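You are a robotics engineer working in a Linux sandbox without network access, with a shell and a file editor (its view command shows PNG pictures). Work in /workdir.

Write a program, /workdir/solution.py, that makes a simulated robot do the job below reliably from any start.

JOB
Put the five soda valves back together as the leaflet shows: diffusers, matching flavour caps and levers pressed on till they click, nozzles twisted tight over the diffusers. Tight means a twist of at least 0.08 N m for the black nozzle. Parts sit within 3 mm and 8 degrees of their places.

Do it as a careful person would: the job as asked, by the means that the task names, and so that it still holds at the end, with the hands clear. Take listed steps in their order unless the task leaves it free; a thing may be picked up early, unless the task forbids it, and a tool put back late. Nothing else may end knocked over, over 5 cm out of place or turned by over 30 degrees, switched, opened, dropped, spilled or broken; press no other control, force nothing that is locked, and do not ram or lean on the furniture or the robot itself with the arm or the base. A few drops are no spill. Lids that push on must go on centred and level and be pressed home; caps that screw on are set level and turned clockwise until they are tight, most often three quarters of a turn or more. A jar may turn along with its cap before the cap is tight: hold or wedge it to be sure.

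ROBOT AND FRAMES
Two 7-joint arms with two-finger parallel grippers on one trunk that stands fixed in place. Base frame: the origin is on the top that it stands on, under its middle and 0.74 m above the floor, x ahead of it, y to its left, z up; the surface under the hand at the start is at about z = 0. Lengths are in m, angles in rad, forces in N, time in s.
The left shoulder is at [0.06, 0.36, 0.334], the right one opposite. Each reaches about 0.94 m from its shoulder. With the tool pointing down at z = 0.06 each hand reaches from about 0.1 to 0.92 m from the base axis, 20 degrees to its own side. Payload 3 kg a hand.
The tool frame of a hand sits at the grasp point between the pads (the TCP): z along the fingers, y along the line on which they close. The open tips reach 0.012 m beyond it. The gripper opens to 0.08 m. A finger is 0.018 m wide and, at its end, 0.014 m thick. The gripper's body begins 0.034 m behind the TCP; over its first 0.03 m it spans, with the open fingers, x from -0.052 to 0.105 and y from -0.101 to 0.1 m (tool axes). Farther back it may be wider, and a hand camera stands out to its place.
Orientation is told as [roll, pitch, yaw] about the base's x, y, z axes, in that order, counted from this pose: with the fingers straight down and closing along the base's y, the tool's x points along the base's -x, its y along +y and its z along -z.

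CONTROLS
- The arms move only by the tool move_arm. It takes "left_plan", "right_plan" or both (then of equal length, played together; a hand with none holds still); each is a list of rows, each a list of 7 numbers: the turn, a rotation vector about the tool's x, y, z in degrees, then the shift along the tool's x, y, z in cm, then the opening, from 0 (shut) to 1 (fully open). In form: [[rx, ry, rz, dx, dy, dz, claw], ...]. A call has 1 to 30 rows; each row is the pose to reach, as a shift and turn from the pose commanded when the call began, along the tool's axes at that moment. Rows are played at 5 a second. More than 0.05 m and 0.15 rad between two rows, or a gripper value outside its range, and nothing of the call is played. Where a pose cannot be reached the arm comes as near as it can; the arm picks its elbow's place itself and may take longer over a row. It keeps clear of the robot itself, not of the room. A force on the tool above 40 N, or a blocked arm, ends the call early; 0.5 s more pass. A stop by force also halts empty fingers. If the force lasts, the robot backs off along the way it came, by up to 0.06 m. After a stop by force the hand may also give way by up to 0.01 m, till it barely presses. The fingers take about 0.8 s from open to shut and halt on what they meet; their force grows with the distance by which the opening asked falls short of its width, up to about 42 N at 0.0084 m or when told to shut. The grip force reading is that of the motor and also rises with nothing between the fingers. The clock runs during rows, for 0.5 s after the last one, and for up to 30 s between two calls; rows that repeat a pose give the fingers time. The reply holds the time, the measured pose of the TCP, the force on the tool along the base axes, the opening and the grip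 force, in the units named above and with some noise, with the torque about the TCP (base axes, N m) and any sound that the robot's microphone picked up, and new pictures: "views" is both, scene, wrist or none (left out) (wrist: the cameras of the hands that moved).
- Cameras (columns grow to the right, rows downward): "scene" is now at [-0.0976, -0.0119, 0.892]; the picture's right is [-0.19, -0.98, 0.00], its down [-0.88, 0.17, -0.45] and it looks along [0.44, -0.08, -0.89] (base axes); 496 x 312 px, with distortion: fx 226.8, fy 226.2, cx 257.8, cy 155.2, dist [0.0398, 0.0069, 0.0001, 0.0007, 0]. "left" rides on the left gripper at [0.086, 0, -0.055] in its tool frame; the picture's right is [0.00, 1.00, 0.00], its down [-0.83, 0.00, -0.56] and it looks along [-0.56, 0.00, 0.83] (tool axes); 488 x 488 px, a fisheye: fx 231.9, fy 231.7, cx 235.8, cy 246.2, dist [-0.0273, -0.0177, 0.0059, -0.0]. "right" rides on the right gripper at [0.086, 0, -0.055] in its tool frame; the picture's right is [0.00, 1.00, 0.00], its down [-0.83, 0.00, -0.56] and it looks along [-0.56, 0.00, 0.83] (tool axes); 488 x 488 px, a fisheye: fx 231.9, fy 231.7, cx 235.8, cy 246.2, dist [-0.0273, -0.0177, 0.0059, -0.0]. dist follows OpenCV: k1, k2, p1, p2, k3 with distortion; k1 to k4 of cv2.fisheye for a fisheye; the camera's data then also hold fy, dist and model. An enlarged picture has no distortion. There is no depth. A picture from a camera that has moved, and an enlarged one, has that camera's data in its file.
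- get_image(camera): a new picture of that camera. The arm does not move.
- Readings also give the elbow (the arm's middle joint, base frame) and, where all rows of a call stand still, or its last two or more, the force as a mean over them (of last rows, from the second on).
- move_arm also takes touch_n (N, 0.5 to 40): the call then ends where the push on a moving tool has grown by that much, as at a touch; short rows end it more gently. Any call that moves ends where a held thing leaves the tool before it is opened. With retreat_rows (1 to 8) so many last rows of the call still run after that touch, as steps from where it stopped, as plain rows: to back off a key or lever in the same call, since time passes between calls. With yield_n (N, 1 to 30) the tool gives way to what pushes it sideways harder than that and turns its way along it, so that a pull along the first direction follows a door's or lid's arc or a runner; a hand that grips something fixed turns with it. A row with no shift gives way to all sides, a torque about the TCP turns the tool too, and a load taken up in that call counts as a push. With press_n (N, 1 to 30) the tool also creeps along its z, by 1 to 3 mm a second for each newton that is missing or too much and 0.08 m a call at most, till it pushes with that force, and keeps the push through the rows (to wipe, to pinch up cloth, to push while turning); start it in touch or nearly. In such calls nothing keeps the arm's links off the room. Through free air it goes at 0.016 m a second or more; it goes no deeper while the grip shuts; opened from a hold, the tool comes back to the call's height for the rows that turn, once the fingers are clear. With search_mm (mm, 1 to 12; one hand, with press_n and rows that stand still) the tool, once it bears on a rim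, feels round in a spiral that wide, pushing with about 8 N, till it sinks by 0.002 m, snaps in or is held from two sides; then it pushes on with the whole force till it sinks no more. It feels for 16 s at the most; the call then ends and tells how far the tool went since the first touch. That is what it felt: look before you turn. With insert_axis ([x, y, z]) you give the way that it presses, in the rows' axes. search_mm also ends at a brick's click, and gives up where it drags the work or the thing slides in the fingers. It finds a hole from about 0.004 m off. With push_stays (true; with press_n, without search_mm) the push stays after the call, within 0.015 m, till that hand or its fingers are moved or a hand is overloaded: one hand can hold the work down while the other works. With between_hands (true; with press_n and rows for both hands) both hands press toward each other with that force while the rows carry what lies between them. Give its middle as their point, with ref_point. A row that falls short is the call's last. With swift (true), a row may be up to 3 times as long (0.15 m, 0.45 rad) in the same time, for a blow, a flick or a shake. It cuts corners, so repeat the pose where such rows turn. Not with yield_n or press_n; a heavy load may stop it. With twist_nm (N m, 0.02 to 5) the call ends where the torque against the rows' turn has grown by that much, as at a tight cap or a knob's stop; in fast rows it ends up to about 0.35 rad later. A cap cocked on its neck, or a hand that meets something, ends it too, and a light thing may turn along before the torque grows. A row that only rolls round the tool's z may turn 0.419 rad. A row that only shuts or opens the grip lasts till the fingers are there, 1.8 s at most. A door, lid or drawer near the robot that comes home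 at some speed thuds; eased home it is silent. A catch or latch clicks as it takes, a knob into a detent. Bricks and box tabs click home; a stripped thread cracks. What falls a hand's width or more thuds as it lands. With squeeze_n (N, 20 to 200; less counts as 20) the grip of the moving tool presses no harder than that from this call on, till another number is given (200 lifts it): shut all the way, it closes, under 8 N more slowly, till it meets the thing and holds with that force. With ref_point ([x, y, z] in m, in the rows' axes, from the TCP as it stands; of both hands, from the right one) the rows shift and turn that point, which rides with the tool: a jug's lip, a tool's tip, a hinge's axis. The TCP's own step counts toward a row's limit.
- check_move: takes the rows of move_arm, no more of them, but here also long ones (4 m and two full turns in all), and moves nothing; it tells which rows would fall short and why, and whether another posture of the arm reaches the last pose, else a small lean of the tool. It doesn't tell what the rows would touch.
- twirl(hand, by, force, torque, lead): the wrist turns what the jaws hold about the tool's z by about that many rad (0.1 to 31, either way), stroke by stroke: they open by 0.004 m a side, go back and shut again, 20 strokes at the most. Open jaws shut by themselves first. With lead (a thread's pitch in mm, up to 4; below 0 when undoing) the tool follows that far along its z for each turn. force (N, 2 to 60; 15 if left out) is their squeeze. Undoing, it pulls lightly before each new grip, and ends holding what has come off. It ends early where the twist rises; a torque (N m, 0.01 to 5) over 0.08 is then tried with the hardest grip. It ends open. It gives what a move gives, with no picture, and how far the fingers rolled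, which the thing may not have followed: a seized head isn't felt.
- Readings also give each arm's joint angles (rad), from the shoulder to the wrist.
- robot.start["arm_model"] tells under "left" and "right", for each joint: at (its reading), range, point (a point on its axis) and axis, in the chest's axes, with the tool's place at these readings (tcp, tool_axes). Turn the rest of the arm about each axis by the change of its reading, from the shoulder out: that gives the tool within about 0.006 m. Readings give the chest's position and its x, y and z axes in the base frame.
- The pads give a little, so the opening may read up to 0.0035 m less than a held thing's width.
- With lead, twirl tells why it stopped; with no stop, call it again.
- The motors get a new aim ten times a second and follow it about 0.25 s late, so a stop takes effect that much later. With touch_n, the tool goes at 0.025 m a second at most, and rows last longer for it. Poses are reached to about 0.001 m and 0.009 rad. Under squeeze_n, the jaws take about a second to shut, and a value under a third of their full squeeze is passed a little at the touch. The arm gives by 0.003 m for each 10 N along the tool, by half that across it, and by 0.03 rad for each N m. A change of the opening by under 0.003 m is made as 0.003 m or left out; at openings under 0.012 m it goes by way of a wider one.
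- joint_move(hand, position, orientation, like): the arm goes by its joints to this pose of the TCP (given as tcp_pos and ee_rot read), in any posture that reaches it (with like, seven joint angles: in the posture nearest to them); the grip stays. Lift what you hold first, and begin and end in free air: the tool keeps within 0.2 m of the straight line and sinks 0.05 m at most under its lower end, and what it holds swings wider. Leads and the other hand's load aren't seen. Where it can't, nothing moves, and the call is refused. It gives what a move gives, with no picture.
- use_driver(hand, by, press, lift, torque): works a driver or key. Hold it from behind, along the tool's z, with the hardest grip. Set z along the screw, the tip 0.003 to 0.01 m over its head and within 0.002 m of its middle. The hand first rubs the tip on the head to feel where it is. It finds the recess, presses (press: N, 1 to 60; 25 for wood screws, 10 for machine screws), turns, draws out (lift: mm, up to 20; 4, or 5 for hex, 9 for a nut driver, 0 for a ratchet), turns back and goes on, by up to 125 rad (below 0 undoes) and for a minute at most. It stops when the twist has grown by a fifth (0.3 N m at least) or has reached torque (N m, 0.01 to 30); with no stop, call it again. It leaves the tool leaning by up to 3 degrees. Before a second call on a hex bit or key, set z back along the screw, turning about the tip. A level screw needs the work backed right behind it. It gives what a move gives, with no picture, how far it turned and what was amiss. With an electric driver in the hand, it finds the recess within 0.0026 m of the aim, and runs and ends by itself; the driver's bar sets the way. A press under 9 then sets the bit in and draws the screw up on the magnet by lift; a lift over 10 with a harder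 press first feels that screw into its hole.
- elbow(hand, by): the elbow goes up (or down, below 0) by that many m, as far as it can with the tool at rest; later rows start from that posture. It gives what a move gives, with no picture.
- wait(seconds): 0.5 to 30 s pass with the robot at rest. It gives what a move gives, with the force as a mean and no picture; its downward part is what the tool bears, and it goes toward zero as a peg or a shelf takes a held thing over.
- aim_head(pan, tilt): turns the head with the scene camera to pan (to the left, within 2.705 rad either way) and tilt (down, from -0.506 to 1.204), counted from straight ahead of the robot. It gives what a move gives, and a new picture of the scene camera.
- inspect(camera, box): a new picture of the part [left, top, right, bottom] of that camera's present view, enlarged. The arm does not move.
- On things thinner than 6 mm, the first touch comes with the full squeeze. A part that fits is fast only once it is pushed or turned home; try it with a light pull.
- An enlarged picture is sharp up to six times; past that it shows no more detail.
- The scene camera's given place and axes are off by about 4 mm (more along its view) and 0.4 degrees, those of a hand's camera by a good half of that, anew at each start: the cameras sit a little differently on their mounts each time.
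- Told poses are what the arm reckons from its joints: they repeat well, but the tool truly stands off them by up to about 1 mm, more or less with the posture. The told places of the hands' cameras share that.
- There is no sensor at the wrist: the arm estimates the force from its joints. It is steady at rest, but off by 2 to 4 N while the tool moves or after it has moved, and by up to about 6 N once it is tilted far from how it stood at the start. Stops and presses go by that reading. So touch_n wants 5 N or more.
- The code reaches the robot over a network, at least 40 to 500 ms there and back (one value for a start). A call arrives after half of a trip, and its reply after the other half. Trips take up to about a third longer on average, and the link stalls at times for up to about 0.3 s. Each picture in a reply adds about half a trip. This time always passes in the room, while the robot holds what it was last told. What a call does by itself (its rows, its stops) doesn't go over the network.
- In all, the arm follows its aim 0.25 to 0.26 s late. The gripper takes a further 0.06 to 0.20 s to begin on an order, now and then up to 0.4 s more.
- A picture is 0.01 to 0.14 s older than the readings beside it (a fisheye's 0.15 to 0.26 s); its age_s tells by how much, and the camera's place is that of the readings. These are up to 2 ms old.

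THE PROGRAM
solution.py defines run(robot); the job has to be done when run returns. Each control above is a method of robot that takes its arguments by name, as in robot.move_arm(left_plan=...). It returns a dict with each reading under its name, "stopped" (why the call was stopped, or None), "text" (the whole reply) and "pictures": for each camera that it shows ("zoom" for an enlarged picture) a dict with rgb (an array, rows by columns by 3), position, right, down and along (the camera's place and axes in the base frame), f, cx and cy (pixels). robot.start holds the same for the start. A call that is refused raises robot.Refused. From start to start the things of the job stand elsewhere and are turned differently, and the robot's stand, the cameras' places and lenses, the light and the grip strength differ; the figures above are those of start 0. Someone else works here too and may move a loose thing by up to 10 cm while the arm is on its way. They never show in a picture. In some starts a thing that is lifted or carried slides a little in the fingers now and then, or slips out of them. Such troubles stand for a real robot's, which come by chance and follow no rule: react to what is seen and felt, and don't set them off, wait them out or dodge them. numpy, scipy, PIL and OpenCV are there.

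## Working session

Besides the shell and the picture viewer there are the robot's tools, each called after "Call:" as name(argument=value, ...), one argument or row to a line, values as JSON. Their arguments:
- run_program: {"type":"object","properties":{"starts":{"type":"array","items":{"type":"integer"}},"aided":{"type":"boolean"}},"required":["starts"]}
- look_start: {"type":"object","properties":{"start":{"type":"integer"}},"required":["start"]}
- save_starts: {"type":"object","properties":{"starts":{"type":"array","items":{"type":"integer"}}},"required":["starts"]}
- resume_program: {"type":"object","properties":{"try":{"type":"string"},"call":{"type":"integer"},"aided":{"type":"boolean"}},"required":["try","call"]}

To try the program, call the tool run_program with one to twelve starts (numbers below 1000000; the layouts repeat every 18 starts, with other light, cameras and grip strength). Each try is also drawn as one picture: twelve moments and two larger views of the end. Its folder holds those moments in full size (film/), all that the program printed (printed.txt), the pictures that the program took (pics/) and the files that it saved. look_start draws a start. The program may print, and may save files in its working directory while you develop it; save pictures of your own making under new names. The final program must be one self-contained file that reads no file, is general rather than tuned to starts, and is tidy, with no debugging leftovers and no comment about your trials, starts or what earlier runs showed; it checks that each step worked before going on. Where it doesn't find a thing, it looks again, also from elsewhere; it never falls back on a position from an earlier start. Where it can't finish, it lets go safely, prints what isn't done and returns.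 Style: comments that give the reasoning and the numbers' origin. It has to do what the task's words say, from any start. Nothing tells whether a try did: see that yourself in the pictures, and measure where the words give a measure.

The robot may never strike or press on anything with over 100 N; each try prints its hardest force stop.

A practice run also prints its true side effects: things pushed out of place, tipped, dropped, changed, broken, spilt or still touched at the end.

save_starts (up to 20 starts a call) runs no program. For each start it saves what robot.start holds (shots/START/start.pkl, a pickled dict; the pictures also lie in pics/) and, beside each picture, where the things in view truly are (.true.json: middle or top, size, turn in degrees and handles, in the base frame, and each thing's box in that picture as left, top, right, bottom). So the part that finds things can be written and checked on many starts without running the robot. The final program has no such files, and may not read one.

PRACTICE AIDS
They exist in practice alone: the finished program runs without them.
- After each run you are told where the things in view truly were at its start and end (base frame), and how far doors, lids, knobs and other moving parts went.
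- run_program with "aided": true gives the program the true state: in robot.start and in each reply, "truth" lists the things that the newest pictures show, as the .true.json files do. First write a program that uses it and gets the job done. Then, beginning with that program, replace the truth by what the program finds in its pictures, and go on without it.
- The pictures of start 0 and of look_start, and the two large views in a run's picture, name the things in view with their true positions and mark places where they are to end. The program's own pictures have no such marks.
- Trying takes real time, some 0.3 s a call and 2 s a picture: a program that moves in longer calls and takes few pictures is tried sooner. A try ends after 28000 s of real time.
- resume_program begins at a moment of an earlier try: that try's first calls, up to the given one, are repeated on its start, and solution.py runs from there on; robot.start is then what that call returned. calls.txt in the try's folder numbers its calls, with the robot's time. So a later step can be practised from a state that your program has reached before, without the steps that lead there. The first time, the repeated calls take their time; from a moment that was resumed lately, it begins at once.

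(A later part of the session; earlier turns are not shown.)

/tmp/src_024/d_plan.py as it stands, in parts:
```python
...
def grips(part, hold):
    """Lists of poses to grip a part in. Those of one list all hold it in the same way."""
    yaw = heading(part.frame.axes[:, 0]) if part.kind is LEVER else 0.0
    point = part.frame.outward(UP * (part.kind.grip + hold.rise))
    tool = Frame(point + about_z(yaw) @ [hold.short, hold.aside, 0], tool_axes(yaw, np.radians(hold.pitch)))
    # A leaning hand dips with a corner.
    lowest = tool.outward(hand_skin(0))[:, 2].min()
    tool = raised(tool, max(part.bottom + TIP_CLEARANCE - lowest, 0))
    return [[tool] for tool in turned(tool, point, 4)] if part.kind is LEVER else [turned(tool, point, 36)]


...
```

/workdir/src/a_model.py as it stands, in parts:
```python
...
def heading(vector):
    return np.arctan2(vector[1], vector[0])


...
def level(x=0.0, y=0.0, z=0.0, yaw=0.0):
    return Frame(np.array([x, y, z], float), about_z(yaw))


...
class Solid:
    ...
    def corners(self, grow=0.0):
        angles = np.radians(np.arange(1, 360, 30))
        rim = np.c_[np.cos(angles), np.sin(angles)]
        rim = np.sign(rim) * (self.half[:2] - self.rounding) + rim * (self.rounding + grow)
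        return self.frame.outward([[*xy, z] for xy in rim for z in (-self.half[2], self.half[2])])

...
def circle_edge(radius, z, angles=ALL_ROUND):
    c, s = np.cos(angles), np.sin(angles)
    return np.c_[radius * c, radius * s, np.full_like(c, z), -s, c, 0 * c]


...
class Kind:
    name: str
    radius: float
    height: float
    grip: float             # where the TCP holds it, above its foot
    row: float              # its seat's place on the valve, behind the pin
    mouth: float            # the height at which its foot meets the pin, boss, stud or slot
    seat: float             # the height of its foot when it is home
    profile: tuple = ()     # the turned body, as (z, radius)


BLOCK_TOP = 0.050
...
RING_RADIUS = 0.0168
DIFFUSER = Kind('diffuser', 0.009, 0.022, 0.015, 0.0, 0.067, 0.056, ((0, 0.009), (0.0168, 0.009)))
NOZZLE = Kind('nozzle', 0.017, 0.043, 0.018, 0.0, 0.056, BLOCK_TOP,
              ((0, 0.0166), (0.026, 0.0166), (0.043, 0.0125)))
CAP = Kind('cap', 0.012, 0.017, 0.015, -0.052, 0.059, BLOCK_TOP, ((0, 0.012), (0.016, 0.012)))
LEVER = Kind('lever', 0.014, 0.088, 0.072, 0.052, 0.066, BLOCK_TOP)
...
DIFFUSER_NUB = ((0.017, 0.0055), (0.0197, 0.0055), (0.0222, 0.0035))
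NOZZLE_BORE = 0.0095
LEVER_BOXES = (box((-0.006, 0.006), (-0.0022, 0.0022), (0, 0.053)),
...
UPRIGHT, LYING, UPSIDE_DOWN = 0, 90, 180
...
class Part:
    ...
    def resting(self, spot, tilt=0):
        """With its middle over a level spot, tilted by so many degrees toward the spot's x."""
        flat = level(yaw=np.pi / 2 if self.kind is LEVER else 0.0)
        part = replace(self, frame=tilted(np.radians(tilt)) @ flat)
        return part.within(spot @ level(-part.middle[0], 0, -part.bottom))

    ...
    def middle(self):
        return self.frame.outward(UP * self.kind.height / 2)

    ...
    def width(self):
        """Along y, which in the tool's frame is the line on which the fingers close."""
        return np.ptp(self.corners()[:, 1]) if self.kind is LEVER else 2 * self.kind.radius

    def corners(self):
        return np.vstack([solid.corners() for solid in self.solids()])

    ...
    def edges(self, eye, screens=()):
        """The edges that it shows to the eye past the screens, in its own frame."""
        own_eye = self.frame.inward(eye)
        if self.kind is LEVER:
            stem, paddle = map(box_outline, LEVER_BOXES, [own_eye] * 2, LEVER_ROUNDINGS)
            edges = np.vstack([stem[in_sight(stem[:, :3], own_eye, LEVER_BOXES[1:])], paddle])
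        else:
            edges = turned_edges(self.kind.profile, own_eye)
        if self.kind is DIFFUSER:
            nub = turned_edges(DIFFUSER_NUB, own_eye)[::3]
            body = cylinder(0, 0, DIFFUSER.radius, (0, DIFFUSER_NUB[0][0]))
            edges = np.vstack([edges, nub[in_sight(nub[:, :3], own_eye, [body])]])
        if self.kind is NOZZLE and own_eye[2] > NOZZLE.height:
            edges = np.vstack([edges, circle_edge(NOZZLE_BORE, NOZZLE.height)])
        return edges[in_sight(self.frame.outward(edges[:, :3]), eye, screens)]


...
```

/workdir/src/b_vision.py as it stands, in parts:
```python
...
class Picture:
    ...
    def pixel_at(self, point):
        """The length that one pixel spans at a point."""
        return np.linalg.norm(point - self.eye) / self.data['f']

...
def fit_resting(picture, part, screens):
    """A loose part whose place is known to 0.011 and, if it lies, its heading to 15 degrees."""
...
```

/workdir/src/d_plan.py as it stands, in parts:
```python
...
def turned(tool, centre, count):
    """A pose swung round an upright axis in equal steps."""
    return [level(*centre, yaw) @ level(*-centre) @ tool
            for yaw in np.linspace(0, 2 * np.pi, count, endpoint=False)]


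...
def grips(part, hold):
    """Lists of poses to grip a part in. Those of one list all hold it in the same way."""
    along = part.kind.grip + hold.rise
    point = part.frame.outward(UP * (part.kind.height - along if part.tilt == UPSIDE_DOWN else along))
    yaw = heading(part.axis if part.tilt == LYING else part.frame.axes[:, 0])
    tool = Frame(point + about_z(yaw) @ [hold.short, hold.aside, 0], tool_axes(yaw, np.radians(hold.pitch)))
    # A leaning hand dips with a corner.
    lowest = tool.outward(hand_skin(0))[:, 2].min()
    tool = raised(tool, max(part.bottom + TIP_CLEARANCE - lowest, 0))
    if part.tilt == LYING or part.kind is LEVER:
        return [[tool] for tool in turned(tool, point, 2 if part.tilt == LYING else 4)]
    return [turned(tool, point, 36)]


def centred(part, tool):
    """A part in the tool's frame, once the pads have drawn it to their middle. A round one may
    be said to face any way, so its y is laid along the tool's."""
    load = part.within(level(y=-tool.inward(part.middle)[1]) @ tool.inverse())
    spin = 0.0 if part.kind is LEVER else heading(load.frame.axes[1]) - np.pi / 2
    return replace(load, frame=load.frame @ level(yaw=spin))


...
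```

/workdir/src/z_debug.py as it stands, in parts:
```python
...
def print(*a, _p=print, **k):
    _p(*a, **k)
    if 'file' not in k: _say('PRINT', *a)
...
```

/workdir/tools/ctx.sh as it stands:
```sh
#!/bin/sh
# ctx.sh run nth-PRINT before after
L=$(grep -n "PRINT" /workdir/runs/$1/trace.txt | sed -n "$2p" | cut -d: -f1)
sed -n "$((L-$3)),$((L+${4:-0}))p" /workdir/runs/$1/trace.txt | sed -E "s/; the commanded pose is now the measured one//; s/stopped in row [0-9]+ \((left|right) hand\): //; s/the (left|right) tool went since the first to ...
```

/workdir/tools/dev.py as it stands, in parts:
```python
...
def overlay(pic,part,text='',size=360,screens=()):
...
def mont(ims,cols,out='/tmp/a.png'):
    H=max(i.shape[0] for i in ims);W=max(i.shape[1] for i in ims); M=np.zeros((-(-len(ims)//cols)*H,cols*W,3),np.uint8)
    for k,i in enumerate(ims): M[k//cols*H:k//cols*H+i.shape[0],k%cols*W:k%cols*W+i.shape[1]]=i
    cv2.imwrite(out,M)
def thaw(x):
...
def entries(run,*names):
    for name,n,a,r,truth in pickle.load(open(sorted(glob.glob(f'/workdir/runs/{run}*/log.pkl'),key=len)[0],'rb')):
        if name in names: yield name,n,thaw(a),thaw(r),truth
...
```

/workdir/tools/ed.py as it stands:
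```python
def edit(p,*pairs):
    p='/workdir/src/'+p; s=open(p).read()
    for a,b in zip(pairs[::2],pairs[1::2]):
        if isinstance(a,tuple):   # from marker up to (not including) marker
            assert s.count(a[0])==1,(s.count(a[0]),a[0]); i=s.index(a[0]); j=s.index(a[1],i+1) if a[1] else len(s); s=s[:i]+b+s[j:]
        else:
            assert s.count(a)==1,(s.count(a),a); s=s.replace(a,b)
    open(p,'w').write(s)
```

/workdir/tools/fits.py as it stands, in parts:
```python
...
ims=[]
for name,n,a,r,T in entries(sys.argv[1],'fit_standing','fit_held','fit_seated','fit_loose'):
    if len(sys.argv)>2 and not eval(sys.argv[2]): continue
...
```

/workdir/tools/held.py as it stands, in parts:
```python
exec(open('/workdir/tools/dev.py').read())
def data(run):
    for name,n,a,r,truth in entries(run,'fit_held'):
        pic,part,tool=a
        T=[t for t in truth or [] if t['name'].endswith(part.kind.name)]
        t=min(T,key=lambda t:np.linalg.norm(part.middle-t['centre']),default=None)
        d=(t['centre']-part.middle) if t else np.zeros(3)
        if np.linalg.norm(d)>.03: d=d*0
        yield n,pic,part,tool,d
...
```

Call:
run_program(
  starts=[0,1,2,8,11],
  aided=true,
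)

```text
start 0: the program crashed; ended at 275 s after 205 calls; force stops 0; side effects: none; picture: runs/026_start0/film.png
truly, at the start (base frame, m): white diffuser middle [0.347, 0.097, 0.011], turned -175.0 degrees; white diffuser middle [0.278, -0.041, 0.011], turned -128.0 degrees; white diffuser middle [0.594, 0.296, 0.011], turned 70.0 degrees; white diffuser middle [0.493, -0.026, 0.011], turned 111.0 degrees; white diffuser middle [0.472, 0.039, 0.011], turned -174.0 degrees; black nozzle middle [0.39, 0.275, 0.022], turned -32.0 degrees; black nozzle middle [0.264, 0.014, 0.022], turned -69.0 degrees; black nozzle middle [0.32, 0.166, 0.022], turned -40.0 degrees; black nozzle middle [0.17, 0.027, 0.022], turned 72.0 degrees; black nozzle middle [0.484, -0.176, 0.022], turned 136.0 degrees; brown flavour cap middle [0.272, -0.472, 0.009], turned -142.0 degrees; orange flavour cap middle [0.512, -0.323, 0.009], turned 150.0 degrees; blue flavour cap middle [0.342, -0.353, 0.009], turned -178.0 degrees; green flavour cap middle [0.247, -0.219, 0.009], turned 23.0 degrees; red flavour cap middle [0.365, -0.476, 0.009], turned 130.0 degrees; cup lever middle [0.425, -0.405, 0.05], turned -90.0 degrees
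truly, at the end (base frame, m): white diffuser middle [0.347, 0.097, 0.011], turned -175.0 degrees; white diffuser middle [0.278, -0.041, 0.011], turned -128.0 degrees; white diffuser middle [0.493, -0.026, 0.011], turned 111.0 degrees; white diffuser middle [0.472, 0.039, 0.011], turned -174.0 degrees; black nozzle middle [0.39, 0.275, 0.022], turned -32.0 degrees; black nozzle middle [0.264, 0.014, 0.022], turned -69.0 degrees; black nozzle middle [0.32, 0.166, 0.022], turned -40.0 degrees; black nozzle middle [0.139, -0.129, 0.022], turned -24.0 degrees; black nozzle middle [0.484, -0.176, 0.022], turned 136.0 degrees; brown flavour cap middle [0.272, -0.472, 0.009], turned -142.0 degrees; orange flavour cap middle [0.512, -0.323, 0.009], turned 150.0 degrees; blue flavour cap middle [0.641, -0.62, 0.012], turned -164.0 degrees; green flavour cap middle [0.247, -0.219, 0.009], turned 23.0 degrees; red flavour cap middle [0.365, -0.476, 0.009], turned 130.0 degrees; cup lever middle [0.425, -0.405, 0.05], turned -90.0 degrees; cup lever middle [0.425, -0.465, 0.05], turned -90.0 degrees
k(arm, part, ok); job.set_down(arm, target)
                                                     ~~~~~~~~~~~~^^^^^^^^^^^^^
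  File "solution.py", line 1566, in set_down
    target = self.carry(arm, target) @ arm.load.frame
             ~~~~~~~~~~^^^^^^^^^^^^^
  File "solution.py", line 1547, in carry
    return self.approach(arm, tools)
           ~~~~~~~~~~~~~^^^^^^^^^^^^
  File "solution.py", line 1383, in approach
    raise Barred(f'the {arm.name} arm does not get there')
<run_path>.Barred: the right arm does not get there

During handling of the above exception, another exception occurred:

Traceback (most recent call last):
  File "solution.py", line 931, in call
    self.reading = control(**arguments)
                   ~~~~~~~^^^^^^^^^^^^^
  File "solution.py", line 1698, in call
    try: r = getattr(s._r, name)(**kw); _S['n'] += 1
             ~~~~~~~~~~~~~~~~~~~^^^^^^
Refused: it found no way there; nothing moved

The above exception was the direct cause of the following exception:

Traceback (most recent call last):
  File "solution.py", line 1751, in run
    try: _run(_Spy(robot))
         ~~~~^^^^^^^^^^^^^
  File "solution.py", line 1805, in _run
    print('setback', s); job.withdraw()
                         ~~~~~~~~~~~~^^
  File "solution.py", line 1400, in withdraw
    self.rest(arm)
    ~~~~~~~~~^^^^^
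  File "solution.py", line 1388, in rest
    self.travel(arm, arm.rest)
    ~~~~~~~~~~~^^^^^^^^^^^^^^^
  File "solution.py", line 1371, in travel
    arm.swing(way, way_in or goal)
    ~~~~~~~~~^^^^^^^^^^^^^^^^^^^^^
  File "solution.py", line 952, in swing
    self.call(self.robot.joint_move, hand=self.name, position=tool.origin.tolist(),
    ~~~~~~~~~^^^^^^^^^^^^^^^^^^^^^^^^^^^^^^^^^^^^^^^^^^^^^^^^^^^^^^^^^^^^^^^^^^^^^^
  File "solution.py", line 933, in call
    raise Barred(f'the {self.name} arm refused: {refusal}') from refusal
<run_path>.Barred: the right arm refused: it found no way there; nothing moved

start 1: the program ran to its end; ended at 300 s after 208 calls; force stops 0; side effects: none; picture: runs/026_start1/film.png
truly, at the start (base frame, m): white diffuser middle [0.568, 0.264, 0.011], turned 174.0 degrees; white diffuser middle [0.5, -0.109, 0.011], turned 43.0 degrees; white diffuser middle [0.558, 0.136, 0.011], turned 57.0 degrees; white diffuser middle [0.278, -0.017, 0.011], turned 146.0 degrees; black nozzle middle [0.507, 0.206, 0.022], turned 32.0 degrees; black nozzle middle [0.274, 0.314, 0.022], turned -63.0 degrees; black nozzle middle [0.392, 0.092, 0.022], turned 75.0 degrees; black nozzle middle [0.609, 0.331, 0.022], turned -108.0 degrees; black nozzle middle [0.137, -0.05, 0.022], turned 38.0 degrees; brown flavour cap middle [0.495, -0.171, 0.009], turned 146.0 degrees; orange flavour cap middle [0.327, -0.453, 0.009], turned -121.0 degrees; blue flavour cap middle [0.271, -0.452, 0.009], turned 57.0 degrees; green flavour cap middle [0.14, -0.149, 0.009], turned -121.0 degrees; red flavour cap middle [0.249, -0.174, 0.009], turned -78.0 degrees; cup lever middle [0.425, -0.405, 0.05], turned -90.0 degrees; cup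 lever middle [0.425, -0.465, 0.05], turned -90.0 degrees
truly, at the end (base frame, m): white diffuser middle [0.46, 0.358, 0.009], turned 58.0 degrees; white diffuser middle [0.5, -0.109, 0.011], turned 43.0 degrees; white diffuser middle [0.278, -0.017, 0.011], turned 146.0 degrees; black nozzle middle [0.507, 0.206, 0.022], turned 32.0 degrees; black nozzle middle [0.274, 0.314, 0.022], turned -63.0 degrees; black nozzle middle [0.392, 0.092, 0.022], turned 75.0 degrees; black nozzle middle [0.609, 0.331, 0.022], turned -108.0 degrees; black nozzle middle [0.21, -0.117, 0.022], turned 32.0 degrees; brown flavour cap middle [0.495, -0.171, 0.009], turned 146.0 degrees; orange flavour cap middle [0.327, -0.453, 0.009], turned -121.0 degrees; blue flavour cap middle [0.637, -0.622, 0.012], turned 131.0 degrees; green flavour cap middle [0.14, -0.149, 0.009], turned -121.0 degrees; red flavour cap middle [0.249, -0.174, 0.009], turned -78.0 degrees; cup lever middle [0.271, -0.641, 0.004], turned -88.0 degrees; cup lever middle [0.425, -0.465, 0.05], turned -90.0 degrees; cup lever middle [0.425, -0.525, 0.05], turned -90.0 degrees
stage black nozzle left Hold(cost=0, pitch=48, rise=0.003, short=0.0, aside=0.0) -80 [0.44  0.364 0.   ]
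setback the black nozzle is not where it was
stage blue cap right Hold(cost=0, pitch=48, rise=0.003, short=0.0, aside=0.0) -70 [ 0.64  -0.616  0.   ]
no flip cap
stage white diffuser left Hold(cost=0, pitch=48, rise=0.007, short=0.0, aside=0.0) -70 [0.44  0.364 0.   ]
no flip diffuser
stage black lever right Hold(cost=0, pitch=-32, rise=0.003, short=0.0, aside=0.0) -70 [ 0.26  -0.636  0.   ]
calls 208 clock 299.5 real 214

start 2: the program ran to its end; ended at 309 s after 256 calls; force stops 0; side effects: none; picture: runs/026_start2/film.png
truly, at the start (base frame, m): white diffuser middle [0.506, 0.412, 0.011], turned 57.0 degrees; white diffuser middle [0.21, 0.555, 0.011], turned -111.0 degrees; white diffuser middle [0.186, 0.122, 0.011], turned 153.0 degrees; white diffuser middle [0.221, 0.484, 0.011], turned -46.0 degrees; white diffuser middle [0.562, 0.479, 0.011], turned -135.0 degrees; black nozzle middle [0.525, 0.563, 0.022], turned 44.0 degrees; black nozzle middle [0.445, 0.321, 0.022], turned 105.0 degrees; black nozzle middle [0.166, 0.217, 0.022], turned -142.0 degrees; black nozzle middle [0.382, 0.402, 0.022], turned -19.0 degrees; black nozzle middle [0.416, 0.254, 0.022], turned 29.0 degrees; brown flavour cap middle [0.435, -0.044, 0.009], turned 72.0 degrees; orange flavour cap middle [0.413, -0.349, 0.009], turned -40.0 degrees; blue flavour cap middle [0.125, -0.219, 0.009], turned -131.0 degrees; green flavour cap middle [0.287, -0.234, 0.009], turned -19.0 degrees; red flavour cap middle [0.444, 0.056, 0.009], turned 17.0 degrees; cup lever middle [0.375, -0.155, 0.05], turned -90.0 degrees
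truly, at the end (base frame, m): white diffuser middle [0.506, 0.412, 0.011], turned 57.0 degrees; white diffuser middle [0.361, 0.623, 0.011], turned -125.0 degrees; white diffuser middle [0.186, 0.122, 0.011], turned 153.0 degrees; white diffuser middle [0.221, 0.484, 0.011], turned -46.0 degrees; white diffuser middle [0.562, 0.479, 0.011], turned -135.0 degrees; black nozzle middle [0.5, 0.604, 0.022], turned 7.0 degrees; black nozzle middle [0.445, 0.321, 0.022], turned 105.0 degrees; black nozzle middle [0.166, 0.217, 0.022], turned -142.0 degrees; black nozzle middle [0.382, 0.402, 0.022], turned -19.0 degrees; black nozzle middle [0.416, 0.254, 0.022], turned 29.0 degrees; brown flavour cap middle [0.435, -0.044, 0.009], turned 72.0 degrees; orange flavour cap middle [0.413, -0.349, 0.009], turned -40.0 degrees; blue flavour cap middle [0.14, -0.156, 0.009], turned -145.0 degrees; green flavour cap middle [0.287, -0.234, 0.009], turned -19.0 degrees; red flavour cap middle [0.444, 0.056, 0.009], turned 17.0 degrees; cup lever middle [0.605, -0.198, 0.004], turned -89.0 degrees
stage white diffuser left Hold(cost=0, pitch=48, rise=0.007, short=0.0, aside=0.0) -70 [0.36  0.624 0.   ]
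setback the left arm does not get there
stage black nozzle left Hold(cost=0, pitch=48, rise=0.003, short=0.0, aside=0.0) -70 [0.5   0.604 0.   ]
stage black nozzle left Hold(cost=0, pitch=-32, rise=0.003, short=0.0, aside=0.0) 180 [0.5   0.604 0.   ]
stage blue cap left Hold(cost=0, pitch=48, rise=0.003, short=0.0, aside=0.0) -70 [ 0.14  -0.156  0.   ]
setback the left arm does not get there
stage black lever left Hold(cost=0, pitch=-32, rise=0.003, short=0.0, aside=0.0) -70 [ 0.6   -0.196  0.   ]
calls 249 clock 308.6 real 239

start 8: the program crashed; ended at 150 s after 128 calls; force stops 0; side effects: none; picture: runs/026_start8/film.png
truly, at the start (base frame, m): white diffuser middle [0.345, 0.349, 0.011], turned -127.0 degrees; white diffuser middle [0.467, 0.115, 0.011], turned 19.0 degrees; white diffuser middle [0.434, 0.249, 0.011], turned -22.0 degrees; white diffuser middle [0.451, 0.348, 0.011], turned 166.0 degrees; white diffuser middle [0.314, 0.39, 0.011], turned -128.0 degrees; black nozzle middle [0.31, 0.222, 0.022], turned -71.0 degrees; black nozzle middle [0.266, 0.153, 0.022], turned -77.0 degrees; black nozzle middle [0.49, -0.15, 0.022], turned -136.0 degrees; black nozzle middle [0.168, 0.168, 0.022], turned 29.0 degrees; black nozzle middle [0.442, 0.194, 0.022], turned 119.0 degrees; brown flavour cap middle [0.188, -0.055, 0.009], turned 39.0 degrees; orange flavour cap middle [0.259, -0.194, 0.009], turned 93.0 degrees; blue flavour cap middle [0.098, -0.231, 0.009], turned 24.0 degrees; green flavour cap middle [0.372, -0.485, 0.009], turned 97.0 degrees; red flavour cap middle [0.252, -0.072, 0.009], turned 140.0 degrees; cup lever middle [0.425, -0.305, 0.05], turned -90.0 degrees
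truly, at the end (base frame, m): white diffuser middle [0.345, 0.349, 0.011], turned -127.0 degrees; white diffuser middle [0.467, 0.115, 0.011], turned 19.0 degrees; white diffuser middle [0.451, 0.348, 0.011], turned 166.0 degrees; white diffuser middle [0.314, 0.39, 0.011], turned -128.0 degrees; black nozzle middle [0.31, 0.222, 0.022], turned -71.0 degrees; black nozzle middle [0.266, 0.153, 0.022], turned -77.0 degrees; black nozzle middle [0.49, -0.15, 0.022], turned -136.0 degrees; black nozzle middle [0.572, 0.398, 0.017], turned 164.0 degrees; black nozzle middle [0.442, 0.194, 0.022], turned 119.0 degrees; brown flavour cap middle [0.188, -0.055, 0.009], turned 39.0 degrees; orange flavour cap middle [0.259, -0.194, 0.009], turned 93.0 degrees; blue flavour cap middle [0.098, -0.231, 0.009], turned 24.0 degrees; green flavour cap middle [0.372, -0.485, 0.009], turned 97.0 degrees; red flavour cap middle [0.252, -0.072, 0.009], turned 140.0 degrees; cup lever middle [0.425, -0.305, 0.05], turned -90.0 degrees; cup lever middle [0.425, -0.365, 0.05], turned -90.0 degrees
stage black nozzle left Hold(cost=0, pitch=-32, rise=0.003, short=0.0, aside=0.0) 80 [0.6   0.442 0.   ]
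no flip nozzle
stage blue cap left Hold(cost=0, pitch=48, rise=0.003, short=0.0, aside=0.0) -70 [0.66  0.282 0.   ]
setback the left arm fell short
calls 128 clock 149.5 real 116
Traceback (most recent call last):
  File "solution.py", line 1796, in _run
    arm, part = stage_move(job, part, (90, -90, 80, -80, 70, -70))
                ~~~~~~~~~~^^^^^^^^^^^^^^^^^^^^^^^^^^^^^^^^^^^^^^^^
  File "solution.py", line 1770, in stage_move
    job.make_room_for(arm); job.pick(arm, part, ok); job.set_down(arm, target)
                            ~~~~~~~~^^^^^^^^^^^^^^^
  File "solution.py", line 1520, in pick
    arm.move(raised(grip, LIFT))
    ~~~~~~~~^^^^^^^^^^^^^^^^^^^^
  File "solution.py", line 972, in move
    self.follow([start @ Frame(s * step.origin, Rotation.from_rotvec(s * turn_of(step.axes)).as_matrix())
    ~~~~~~~~~~~^^^^^^^^^^^^^^^^^^^^^^^^^^^^^^^^^^^^^^^^^^^^^^^^^^^^^^^^^^^^^^^^^^^^^^^^^^^^^^^^^^^^^^^^^^
  File "solution.py", line 966, in follow
    raise Setback(reply['stopped'] or f'the {self.name} arm fell short')
<run_path>.Setback: the left arm fell short

During handling of the above exception, another exception occurred:

Traceback (most recent call last):
  File "solution.py", line 1751, in run
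    try: _run(_Spy(robot))
         ~~~~^^^^^^^^^^^^^
  File "solution.py", line 1805, in _run
    print('setback', s); job.withdraw()
                         ~~~~~~~~~~~~^^
  File "solution.py", line 1400, in withdraw
    self.rest(arm)
    ~~~~~~~~~^^^^^
  File "solution.py", line 1388, in rest
    self.travel(arm, arm.rest)
    ~~~~~~~~~~~^^^^^^^^^^^^^^^
  File "solution.py", line 1370, in travel
    raise Barred(f'the {arm.name} arm finds no clear way')
<run_path>.Barred: the left arm finds no clear way

start 11: the program ran to its end; ended at 270 s after 196 calls; force stops 0; side effects: none; picture: runs/026_start11/film.png
truly, at the start (base frame, m): white diffuser middle [0.385, 0.278, 0.011], turned 155.0 degrees; white diffuser middle [0.259, 0.275, 0.011], turned 110.0 degrees; white diffuser middle [0.303, 0.547, 0.011], turned 126.0 degrees; white diffuser middle [0.21, 0.281, 0.011], turned -116.0 degrees; white diffuser middle [0.506, 0.113, 0.011], turned -95.0 degrees; black nozzle middle [0.408, 0.37, 0.022], turned 156.0 degrees; black nozzle middle [0.23, 0.427, 0.022], turned -78.0 degrees; black nozzle middle [0.565, 0.465, 0.022], turned -160.0 degrees; black nozzle middle [0.48, 0.282, 0.022], turned 88.0 degrees; black nozzle middle [0.504, 0.027, 0.022], turned 137.0 degrees; brown flavour cap middle [0.498, -0.083, 0.009], turned -147.0 degrees; orange flavour cap middle [0.116, -0.179, 0.009], turned -9.0 degrees; blue flavour cap middle [0.369, -0.148, 0.009], turned -98.0 degrees; green flavour cap middle [0.24, -0.095, 0.009], turned 54.0 degrees; red flavour cap middle [0.541, -0.256, 0.009], turned 112.0 degrees; cup lever middle [0.425, -0.205, 0.05], turned -90.0 degrees
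truly, at the end (base frame, m): white diffuser middle [0.385, 0.278, 0.011], turned 155.0 degrees; white diffuser middle [0.259, 0.275, 0.011], turned 110.0 degrees; white diffuser middle [0.479, 0.551, 0.009], turned -81.0 degrees; white diffuser middle [0.21, 0.281, 0.011], turned -116.0 degrees; white diffuser middle [0.506, 0.113, 0.011], turned -95.0 degrees; black nozzle middle [0.408, 0.37, 0.022], turned 156.0 degrees; black nozzle middle [0.23, 0.427, 0.022], turned -78.0 degrees; black nozzle middle [0.565, 0.465, 0.022], turned -160.0 degrees; black nozzle middle [0.651, 0.559, 0.017], turned -15.0 degrees; black nozzle middle [0.504, 0.027, 0.022], turned 137.0 degrees; brown flavour cap middle [0.498, -0.083, 0.009], turned -147.0 degrees; orange flavour cap middle [0.116, -0.179, 0.009], turned -9.0 degrees; blue flavour cap middle [0.369, -0.148, 0.009], turned -98.0 degrees; green flavour cap middle [0.276, -0.294, 0.009], turned 94.0 degrees; red flavour cap middle [0.541, -0.256, 0.009], turned 112.0 degrees; cup lever middle [0.425, -0.205, 0.05], turned -90.0 degrees
stage green cap left Hold(cost=0, pitch=48, rise=0.003, short=0.0, aside=0.0) -70 [ 0.26  -0.254  0.   ]
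no flip cap
stage white diffuser left Hold(cost=0, pitch=48, rise=0.007, short=0.0, aside=0.0) -70 [0.42  0.546 0.   ]
no flip diffuser
stage black nozzle left Hold(cost=0, pitch=48, rise=0.003, short=0.0, aside=0.0) -70 [0.64  0.586 0.   ]
no flip nozzle
no staging lever
calls 196 clock 269.2 real 206
```

```bash
cd /workdir; echo == 0; tail -22 runs/026_start0/trace.txt | cut -c1-170 | awk 'NR<4||NR>12'; grep -n REFUSED runs/026_start0/trace.txt | head -3| cut -c1-200;  echo == 8; tail -14 runs/026_start8/trace.txt | cut -c1-220; echo == 2; W=150 tools/ctx.sh 026_start2 2 4 3
```

```text
== 0
[181 230s]    . joint r  [0.5335, -0.2982, 0.4606] [1.089, 0.522, -0.51] [-0.7, -0.4, 1.3] 0.038 j3 -0.028 el 0.6601  
[182 232s]    . joint r  [0.3982, -0.5228, 0.1347] [-0.003, 0.841, 3.112] [0.0, 0.2, -0.5] 0.038 j3 -0.079 el 0.657  
[185 233s] fit_resting black lever [ 0.4249 -0.5249  0.05  ] sup 0.63 moved [ 0.4 -1.8  0. ] axis [0. 0. 1.] vs truth [ -0.1 -59.9   0. ] tilt 0 cup lever 0.2s
[193 244s]    . joint r  [0.3722, -0.5235, 0.1996] [0.0, 0.834, 3.115] [-2.5, 0.3, 0.4] 0.0274 j3 -0.012 el 0.655  
[194 245s]    . joint r  [0.398, -0.5239, 0.1344] [0.007, 0.84, 3.121] [-1.2, 0.7, 1.1] 0.0274 j3 0.023 el 0.6571  
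[197 246s] fit_held black lever [ 0.3986 -0.5243  0.1034] sup 0.75 moved [-0.  -0.3  0. ] axis [-0.  0.  1.] vs truth [-26.4 -59.3  53.4] tilt 0 cup lever 0.5s
[198 249s]    . move_ r {'touch_n': 12} [0.4244, -0.5242, 0.1114] [-0.007, 0.838, 3.11] [-2.0, -0.1, 1.0] 0.0274 j3 0.033 el 0.647  
[199 268s]    . move_ r {'press_n': 10, 'search_mm': 5} [0.4243, -0.5247, 0.0808] [-0.009, 0.834, 3.122] [-2.0, 0.9, 9.3] 0.0274 j3 0.002 el 0.634 ['the right tool went s
[200 272s]    . move_ r {'press_n': 6} [0.4244, -0.525, 0.0808] [-0.007, 0.834, 3.124] [-2.4, 0.2, 6.0] 0.0274 j3 0.002 el 0.634  
[201 274s]    . move_ r  [0.4244, -0.5248, 0.0808] [-0.007, 0.834, 3.124] [-0.1, -0.1, 1.3] 0.0384 j3 0.002 el 0.634  
[202 275s]    . move_ r  [0.3981, -0.5249, 0.1339] [-0.007, 0.843, 3.123] [-1.1, 0.1, 0.6] 0.0384 j3 -0.003 el 0.657  
[202 275s]   REFUSED joint_move [0.5313269141765539, -0.30165208196061294, 0.45703134925154326] it found no way there; nothing moved
[202 275s] PRINT calls 202 clock 275.2 real 216
75:[119 143s]   REFUSED joint_move [0.17336842907785302, 0.05043589249068116, 0.07418513344443303] it found no way there; nothing moved
133:[190 240s]   REFUSED joint_move [0.3991761656055291, -0.5241967620918974, 0.1342707707846766] it found no way there; nothing moved
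145:[202 275s]   REFUSED joint_move [0.5313269141765539, -0.30165208196061294, 0.45703134925154326] it found no way there; nothing moved
== 8
[116 136s]    . joint l  [0.3108, 0.3602, 0.6196] [-0.004, 0.384, -0.003] [-2.3, -1.2, -0.3] 0.0437 j3 0.003 el 0.647  
[118 137s] snap rest black nozzle [0.5733 0.4215 0.017 ] [-0.26 -0.97  0.  ] vs truth [ 1.3 23.5 -0. ] tilt 90 black nozzle 0.0s
[119 137s] snap rest black nozzle [0.5733 0.4215 0.017 ] [-0.26 -0.97  0.  ] vs truth [ 1.3 23.5 -0. ] tilt 90 black nozzle 0.1s
[119 137s] PRINT no flip nozzle
[119 137s] PRINT stage blue cap left Hold(cost=0, pitch=48, rise=0.003, short=0.0, aside=0.0) -70 [0.66  0.282 0.   ]
[120 140s]    . move_ l  [0.3098, 0.3603, 0.6203] [-0.003, 0.382, -0.004] [-2.1, -1.4, -0.2] 0.0335 j3 0.003 el 0.647  
[121 143s]    . joint l  [0.3753, -0.0475, 0.4021] [-0.543, 0.555, -0.337] [-1.8, 0.0, 1.9] 0.0335 j3 0.044 el 0.6498  
[122 145s]    . joint l  [0.1181, -0.2166, 0.0711] [0.0, 0.841, 0.52] [-2.8, -2.9, 2.7] 0.0335 j3 0.047 el 0.559  
[125 146s] fit_resting blue cap [ 0.0967 -0.2325  0.0085] sup 1.00 moved [ 0.7 -2.5  0. ] axis [0. 0. 1.] vs truth [-1.3 -1.5 -0.5] tilt 0 blue flavour cap 0.1s
[126 147s]    . move_ l  [0.101, -0.231, 0.0522] [0.009, 0.834, 0.534] [-0.4, -1.9, 2.1] 0.0335 j3 0.072 el 0.5439 ["left hand out of reach, approached as far as the arm can: row 1 (row 1: the arm would meet the robot's 
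[126 147s] PRINT setback the left arm fell short
[127 148s]    . move_ l  [0.1009, -0.2308, 0.052] [0.009, 0.834, 0.534] [-0.5, -1.7, 2.0] 0.0416 j3 0.072 el 0.5439  
[128 150s]    . move_ l  [0.1235, -0.2174, 0.1054] [0.009, 0.834, 0.536] [-1.5, -2.9, 1.5] 0.0416 j3 0.047 el 0.5771  
[128 150s] PRINT calls 128 clock 149.5 real 116
== 2
[77 84s] . move_ l  [0.2092 0.5549 0.0211] [-0.01 0.839 0.342] [0.6 0.8 -0.6] 0.0168 j3 -0.047  
[78 86s] . move_ l  [0.2347 0.5641 0.0751] [-0.007 0.845 0.344] [-0.5 0.9 1.3] 0.0168 j3 -0.028  
[78 86s] REFUSED joint_move [0.40339149504268956 0.6240000000000014 0.07780493774237442] it found no way there; nothing moved
[78 86s] REFUSED joint_move [0.40226517744857887 0.6325552314977024 0.07780493774237442] it found no way there; nothing moved
[78 86s] PRINT setback the left arm does not get there
[79 87s] . move_ l {'touch_n': 12} [0.2341 0.564 0.0866] [-0.007 0.845 0.344] [-0.5 1.3 -0.5] 0.0168 j3 -0.028  
[80 89s] . move_ l  [0.2585 0.5727 0.1406] [-0.007 0.845 0.344] [1.4 0.2 1.5] 0.0168 j3 -0.017  
[81 91s] . joint l  [0.3856 0.624 0.074] [0.0 0.836 0.0] [-1.2 0.2 -0.2] 0.0168 j3 -0.01  
```

```bash
cd /workdir; for s in 0 1 2 8 11; do echo == $s; grep "snap\|stage" runs/026_start$s/trace.txt | sed -E 's/Hold\(cost=0, //; s/, short.*aside=0.0\)//; s/\[[-0-9. ]+\] \[[-0-9. ]+\] vs truth//' | awk '/stage/{print;n=0;next}{n++; if(n==1||n==4)print}' | cut -c1-110; done
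```

```text
== 0
[67 68s] PRINT stage white diffuser left pitch=48, rise=0.007 -70 [0.6  0.27 0.  ]
[90 108s] snap near white diffuser  [ 11.7 -40.   -0. ] tilt 87 white diffuser 0.0s
[102 120s] snap near white diffuser  [ 11.7 -40.   -0. ] tilt 87 white diffuser 0.0s
[108 127s] PRINT stage black nozzle left pitch=48, rise=0.003 -80 [ 0.14 -0.13  0.  ]
[135 170s] PRINT stage blue cap right pitch=48, rise=0.003 -70 [ 0.64 -0.63  0.  ]
[162 207s] snap near blue cap  [ 4.9 -2.3 -0. ] tilt 85 blue flavour cap 0.0s
[174 220s] snap near blue cap  [ 4.9 -2.3 -0. ] tilt 85 blue flavour cap 0.0s
[179 225s] PRINT stage black lever right pitch=48, rise=0.003 70 [0.16 0.13 0.  ]
== 1
[68 82s] PRINT stage black nozzle left pitch=48, rise=0.003 -80 [0.44  0.364 0.   ]
[80 107s] PRINT stage blue cap right pitch=48, rise=0.003 -70 [ 0.64  -0.616  0.   ]
[104 143s] snap near blue cap  [ 4.1  2.  -0. ] tilt 85 blue flavour cap 0.0s
[116 158s] snap near blue cap  [ 4.1  2.  -0. ] tilt 85 blue flavour cap 0.0s
[121 165s] PRINT stage white diffuser left pitch=48, rise=0.007 -70 [0.44  0.364 0.   ]
[146 212s] snap near white diffuser  [-0.7  0.8 -0. ] tilt 90 white diffuser 0.0s
[160 227s] snap near white diffuser  [-0.7  0.8 -0. ] tilt 90 white diffuser 0.0s
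[165 233s] PRINT stage black lever right pitch=-32, rise=0.003 -70 [ 0.26  -0.636  0.   ]
[190 281s] snap near black lever  [-11.    5.   -0.2] tilt 90 cup lever 0.0s
[202 293s] snap near black lever  [-11.    5.   -0.2] tilt 90 cup lever 0.0s
== 2
[69 70s] PRINT stage white diffuser left pitch=48, rise=0.007 -70 [0.36  0.624 0.   ]
[91 105s] PRINT stage black nozzle left pitch=48, rise=0.003 -70 [0.5   0.604 0.   ]
[114 136s] snap near black nozzle  [ 1.7  0.9 -0. ] tilt 90 black nozzle 0.0s
[127 147s] snap near black nozzle  [ 1.7  0.9 -0. ] tilt 90 black nozzle 0.0s
[133 152s] PRINT stage black nozzle left pitch=-32, rise=0.003 180 [0.5   0.604 0.   ]
[158 191s] snap near black nozzle  [ 0.   0.  -0.5] tilt 180 black nozzle 0.0s
[172 205s] snap near black nozzle  [ 0.   0.  -0.5] tilt 180 black nozzle 0.0s
[178 210s] PRINT stage blue cap left pitch=48, rise=0.003 -70 [ 0.14  -0.156  0.   ]
[207 250s] PRINT stage black lever left pitch=-32, rise=0.003 -70 [ 0.6   -0.196  0.   ]
[231 288s] snap near black lever  [-5.   2.  -0.2] tilt 90 cup lever 0.0s
[243 301s] snap near black lever  [-5.   2.  -0.2] tilt 90 cup lever 0.0s
== 8
[77 78s] PRINT stage black nozzle left pitch=-32, rise=0.003 80 [0.6   0.442 0.   ]
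[102 121s] snap near black nozzle  [ 1.3 23.5 -0. ] tilt 90 black nozzle 0.0s
[114 132s] snap near black nozzle  [ 1.3 23.5 -0. ] tilt 90 black nozzle 0.0s
[119 137s] PRINT stage blue cap left pitch=48, rise=0.003 -70 [0.66  0.282 0.   ]
== 11
[68 71s] PRINT stage green cap left pitch=48, rise=0.003 -70 [ 0.26  -0.254  0.   ]
[94 125s] snap near green cap  [-5.9 32.3  3. ] tilt 180 green flavour cap 0.0s
[108 149s] snap near green cap  [-5.9 32.3  3. ] tilt 180 green flavour cap 0.0s
[113 155s] PRINT stage white diffuser left pitch=48, rise=0.007 -70 [0.42  0.546 0.   ]
[135 193s] snap near white diffuser  [-38.3  -5.   -0. ] tilt 87 white diffuser 0.0s
[148 204s] snap near white diffuser  [-38.3  -5.   -0. ] tilt 87 white diffuser 0.0s
[153 210s] PRINT stage black nozzle left pitch=48, rise=0.003 -70 [0.64  0.586 0.   ]
[178 248s] snap near black nozzle  [ 4.   7.5 -0. ] tilt 90 black nozzle 0.0s
[190 261s] snap near black nozzle  [ 4.   7.5 -0. ] tilt 90 black nozzle 0.0s
```

```bash
cd /workdir; python3 - <<'E'
import glob,re,collections
for f in sorted(glob.glob('runs/0[12]*/trace.txt')):
    r=f.split('/')[1]
    if r[:3] not in('016','021','023','024'): continue
    n=collections.Counter(); o=[]
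    for l in open(f):
        m=re.search(r'\[(\d+) .*fit_held \w+ (\w+) .*moved \[(.*?)\]',l)
        if m:
            n[m[2]]+=1; v=[float(x) for x in m[3].split()]
            if v[2]<-2.4: o.append((m[1],m[2],v[2]))
        if 'slipped' in l: o.append(l.split('the ')[1][:14]+' OUT')
    if o: print(r,sum(n.values()),o)
E
W=200 tools/ctx.sh 026_start1 2 2 0
```

```text
024_start21 9 ['black nozzle s OUT']
024_start26 22 [('264', 'nozzle', -13.2)]
024_start4 13 ['black nozzle s OUT', 'black nozzle s OUT', ('428', 'nozzle', -2.6)]
[71 96s] . joint l  [0.1588 -0.037 0.074] [0.004 0.838 0.532] [1.4 0.3 -0.8] 0.044 j3 -0.035  
[74 97s] fit_resting black nozzle [ 0.1361 -0.0608  0.0215] sup 0.15 moved [  0.1 -10.8 0. ] axis [0. 0. 1.] vs truth [-73.9  56.2  -0.5] tilt 0 black nozzle 0.3s
[74 97s] PRINT setback the black nozzle is not where it was
```

```bash
cd /workdir; cat > /tmp/v.py <<'E'
exec(open('/workdir/tools/dev.py').read())
ims=[]
for run,ns in (('026_start2',(114,127,131,158,172,176,231,247)),('026_start0',(162,174,178)),('026_start1',(146,160,164)),('026_start11',(94,112,178,194))):
    E=list(entries(run+'/..//'+run,'snap')) if 0 else [(n,thaw(a)) for name,n,a,r,t in pickle.load(open(f'/workdir/runs/{run}/log.pkl','rb')) if name=='snap']
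    for want in ns:
        n,a=min(E,key=lambda e:abs(e[0]-want)); im=a[0].data['rgb'][...,::-1]; s=215/max(im.shape[:2])
        im=cv2.resize((255*(im/255.)**.7).astype(np.uint8),None,fx=s,fy=s,interpolation=cv2.INTER_AREA); cv2.putText(im,f'{n} {a[2]} {a[0].pixel_at(a[1].middle)*1000:.2f}',(2,12),0,.4,(0,255,255)); ims.append(im)
mont(ims,6)
E
python3 /tmp/v.py
```

```text
(no output)
```

View /tmp/a.png

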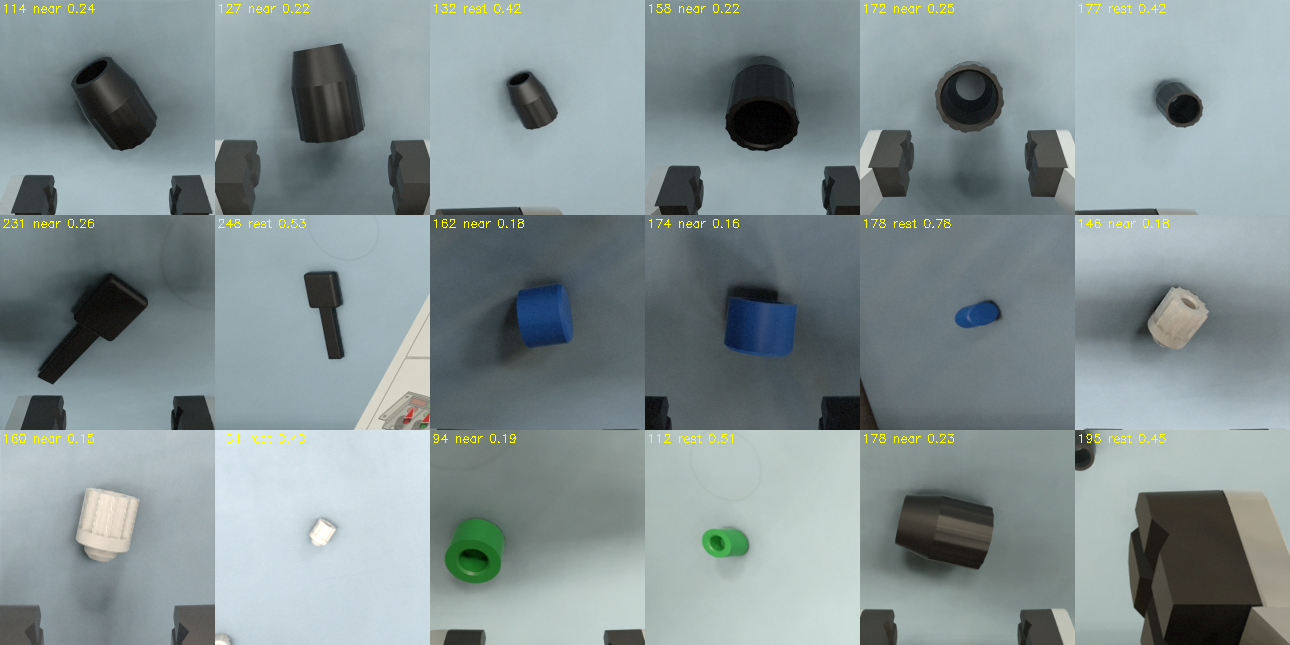

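```bash
cd /workdir/tools && python3 - <<'E'
from ed import edit
edit('a_model.py',
'''    profile: tuple = ()     # the turned body, as (z, radius)
''','''    profile: tuple = ()     # the turned body, as (z, radius)
    bore: float = 0.0       # the radius of the hole in its foot
''',
'((0, 0.009), (0.0168, 0.009)))','((0, 0.009), (0.0168, 0.009)), 0.0035)',
'(0.043, 0.0125)))','(0.043, 0.0125)), 0.0135)',
'((0, 0.012), (0.016, 0.012)))','((0, 0.012), (0.016, 0.012)), 0.0065)',
'NOZZLE_BORE = 0.0095','NOZZLE_SPOUT = 0.0095',
'''            edges = np.vstack([edges, circle_edge(NOZZLE_BORE, NOZZLE.height)])
''','''            edges = np.vstack([edges, circle_edge(NOZZLE_SPOUT, NOZZLE.height)])
        if self.kind.bore and own_eye[2] < 0:
            edges = np.vstack([edges, circle_edge(self.kind.bore, 0)])
''',
'return np.ptp(self.corners()[:, 1]) if self.kind is LEVER else 2 * self.kind.radius','return np.ptp(self.corners()[:, 1])')
edit('d_plan.py',
'turned(tool, point, 2 if part.tilt == LYING else 4)','turned(tool, point, 4)',
'''A round one may
    be said to face any way, so its y is laid along the tool's."""''','''One that stands on
    a round end may be said to face any way, so its y is laid along the tool's."""''',
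'spin = 0.0 if part.kind is LEVER else','spin = 0.0 if part.kind is LEVER or part.tilt == LYING else')
E
cat > /workdir/tools/fall.py <<'E'
exec(open('/workdir/tools/dev.py').read())
def hyp(pic,part,screens):
    spot=level(*part.middle[:2]); out=[]
    for tilt,yaws in ((0,[0]),(180,[0]),(90,np.radians(np.arange(0,360,30)))):
        R=[fit_resting(pic,part.resting(spot@level(yaw=y),tilt),screens) for y in yaws]
        R=[(p,s,len(p.edges(pic.eye,[*screens,*pic.screens]))) for p,s in R]
        out.append(max(R,key=lambda r:r[1]))
    return out
def job(x):
    run,n,pic,part,screens,tilt=x; t=time.time(); H=hyp(pic,part,screens)
    return f"{run[-7:]} {n} {part.kind.name[:3]} true {tilt:3.0f} | "+' | '.join('%.2f %3d'%(s,k) for p,s,k in H)+' h%.0f'%np.degrees(heading(H[2][0].axis))
X=[]; rng=np.random.default_rng(0)
if sys.argv[1]=='staged':
  for f in sorted(glob.glob('/workdir/runs/026*/log.pkl'))+['/workdir/runs/024_start4/log.pkl','/workdir/runs/024_start21/log.pkl']:
    k=0
    for name,n,a,r,T in pickle.load(open(f,'rb')):
        if name=='snap' and a[2]=='near' or name=='fit_standing':
            a=thaw(a); part=a[1]; T=[t for t in T if t['name'].endswith(part.kind.name)]
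            t=min(T,key=lambda t:np.linalg.norm(part.middle-t['centre']))
            if part.kind is LEVER or t['tilt']<5 or np.linalg.norm(part.middle-t['centre'])>0.035: continue
            k+=1
            if k%2 or t['tilt']>170: X.append((f.split('/')[3],n,a[0],part.resting(level(*(t['centre'][:2]+rng.uniform(-.004,.004,2)))),[],t['tilt']))
from multiprocessing import Pool
def go(i): return job(X[i])
for l in Pool(2).imap(go,range(len(X))): print(l)
E
cd /workdir; export OMP_NUM_THREADS=1; time python3 tools/fall.py staged
```

```text
_start0 162 cap true  85 | 0.55  74 | 0.49 114 | 0.66  75 h101
_start0 170 cap true  85 | 0.47  74 | 0.55 115 | 0.76  74 h-78
_start1 104 cap true  85 | 0.40  75 | 0.35 114 | 0.59  75 h-149
_start1 112 cap true  85 | 0.37  75 | 0.34 114 | 0.54  75 h-154
_start1 146 dif true  90 | 0.51 104 | 0.54 115 | 0.73  99 h148
_start1 156 dif true  90 | 0.54 103 | 0.56 115 | 0.74  99 h-32
start11 94 cap true 180 | 0.93  75 | 0.71 115 | 0.64  75 h152
start11 98 cap true 180 | 0.86  74 | 0.69 114 | 0.54 115 h-62
start11 102 cap true 180 | 0.60  73 | 0.58 113 | 0.53 115 h14
start11 108 cap true 180 | 0.93  66 | 0.86 100 | 0.62 101 h-116
start11 178 noz true  90 | 0.47 143 | 0.44 139 | 0.83  80 h-105
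start11 186 noz true  90 | 0.36 144 | 0.36 140 | 0.84 140 h-105
_start2 114 noz true  90 | 0.41 144 | 0.47 139 | 0.80 142 h-150
_start2 123 noz true  90 | 0.49 144 | 0.41 140 | 0.92 141 h-150
_start2 158 noz true 180 | 0.55 143 | 0.64 139 | 0.56 141 h-103
_start2 162 noz true 180 | 0.52 144 | 0.62 140 | 0.63  80 h140
_start2 167 noz true 180 | 0.55 143 | 0.58 139 | 0.65  80 h-161
_start2 172 noz true 180 | 0.53 151 | 0.56 116 | 0.45 141 h-164
_start8 102 noz true  90 | 0.42 144 | 0.39 139 | 0.83  80 h-106
_start8 110 noz true  90 | 0.41 144 | 0.41 140 | 0.80 140 h-106
_start4 409 noz true 180 | 0.55 143 | 0.64 139 | 0.63 141 h163
_start4 464 noz true 180 | 0.55 143 | 0.64 139 | 0.56 141 h102
start21 420 noz true  90 | 0.44 145 | 0.41 139 | 0.90 140 h5
start21 497 noz true  90 | 0.44 145 | 0.41 139 | 0.91 140 h5
start21 572 noz true  90 | 0.42 145 | 0.39 138 | 0.89 140 h5
start21 649 noz true  90 | 0.42 145 | 0.42 138 | 0.89 140 h5
real	0m47.124s
user	1m30.830s
sys	0m0.653s
```

```bash
cd /workdir; cat > /tmp/o.py <<'E'
import sys; sys.argv=['','staged']
exec(open('/workdir/tools/fall.py').read().split('from multiprocessing')[0])
ims=[]
for x in X:
    run,n,pic,part,screens,tilt=x
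    if (run[-1],n) in (('0',162),('1',104),('1',94),('1',146),('2',158),('2',167),('2',172),('4',409)):
        H=hyp(pic,part,screens); p=H[1 if tilt>170 else 2][0]; ims.append(overlay(pic,p,str(n),320))
mont(ims,4)
E
python3 /tmp/o.py
```

```text
(no output)
```

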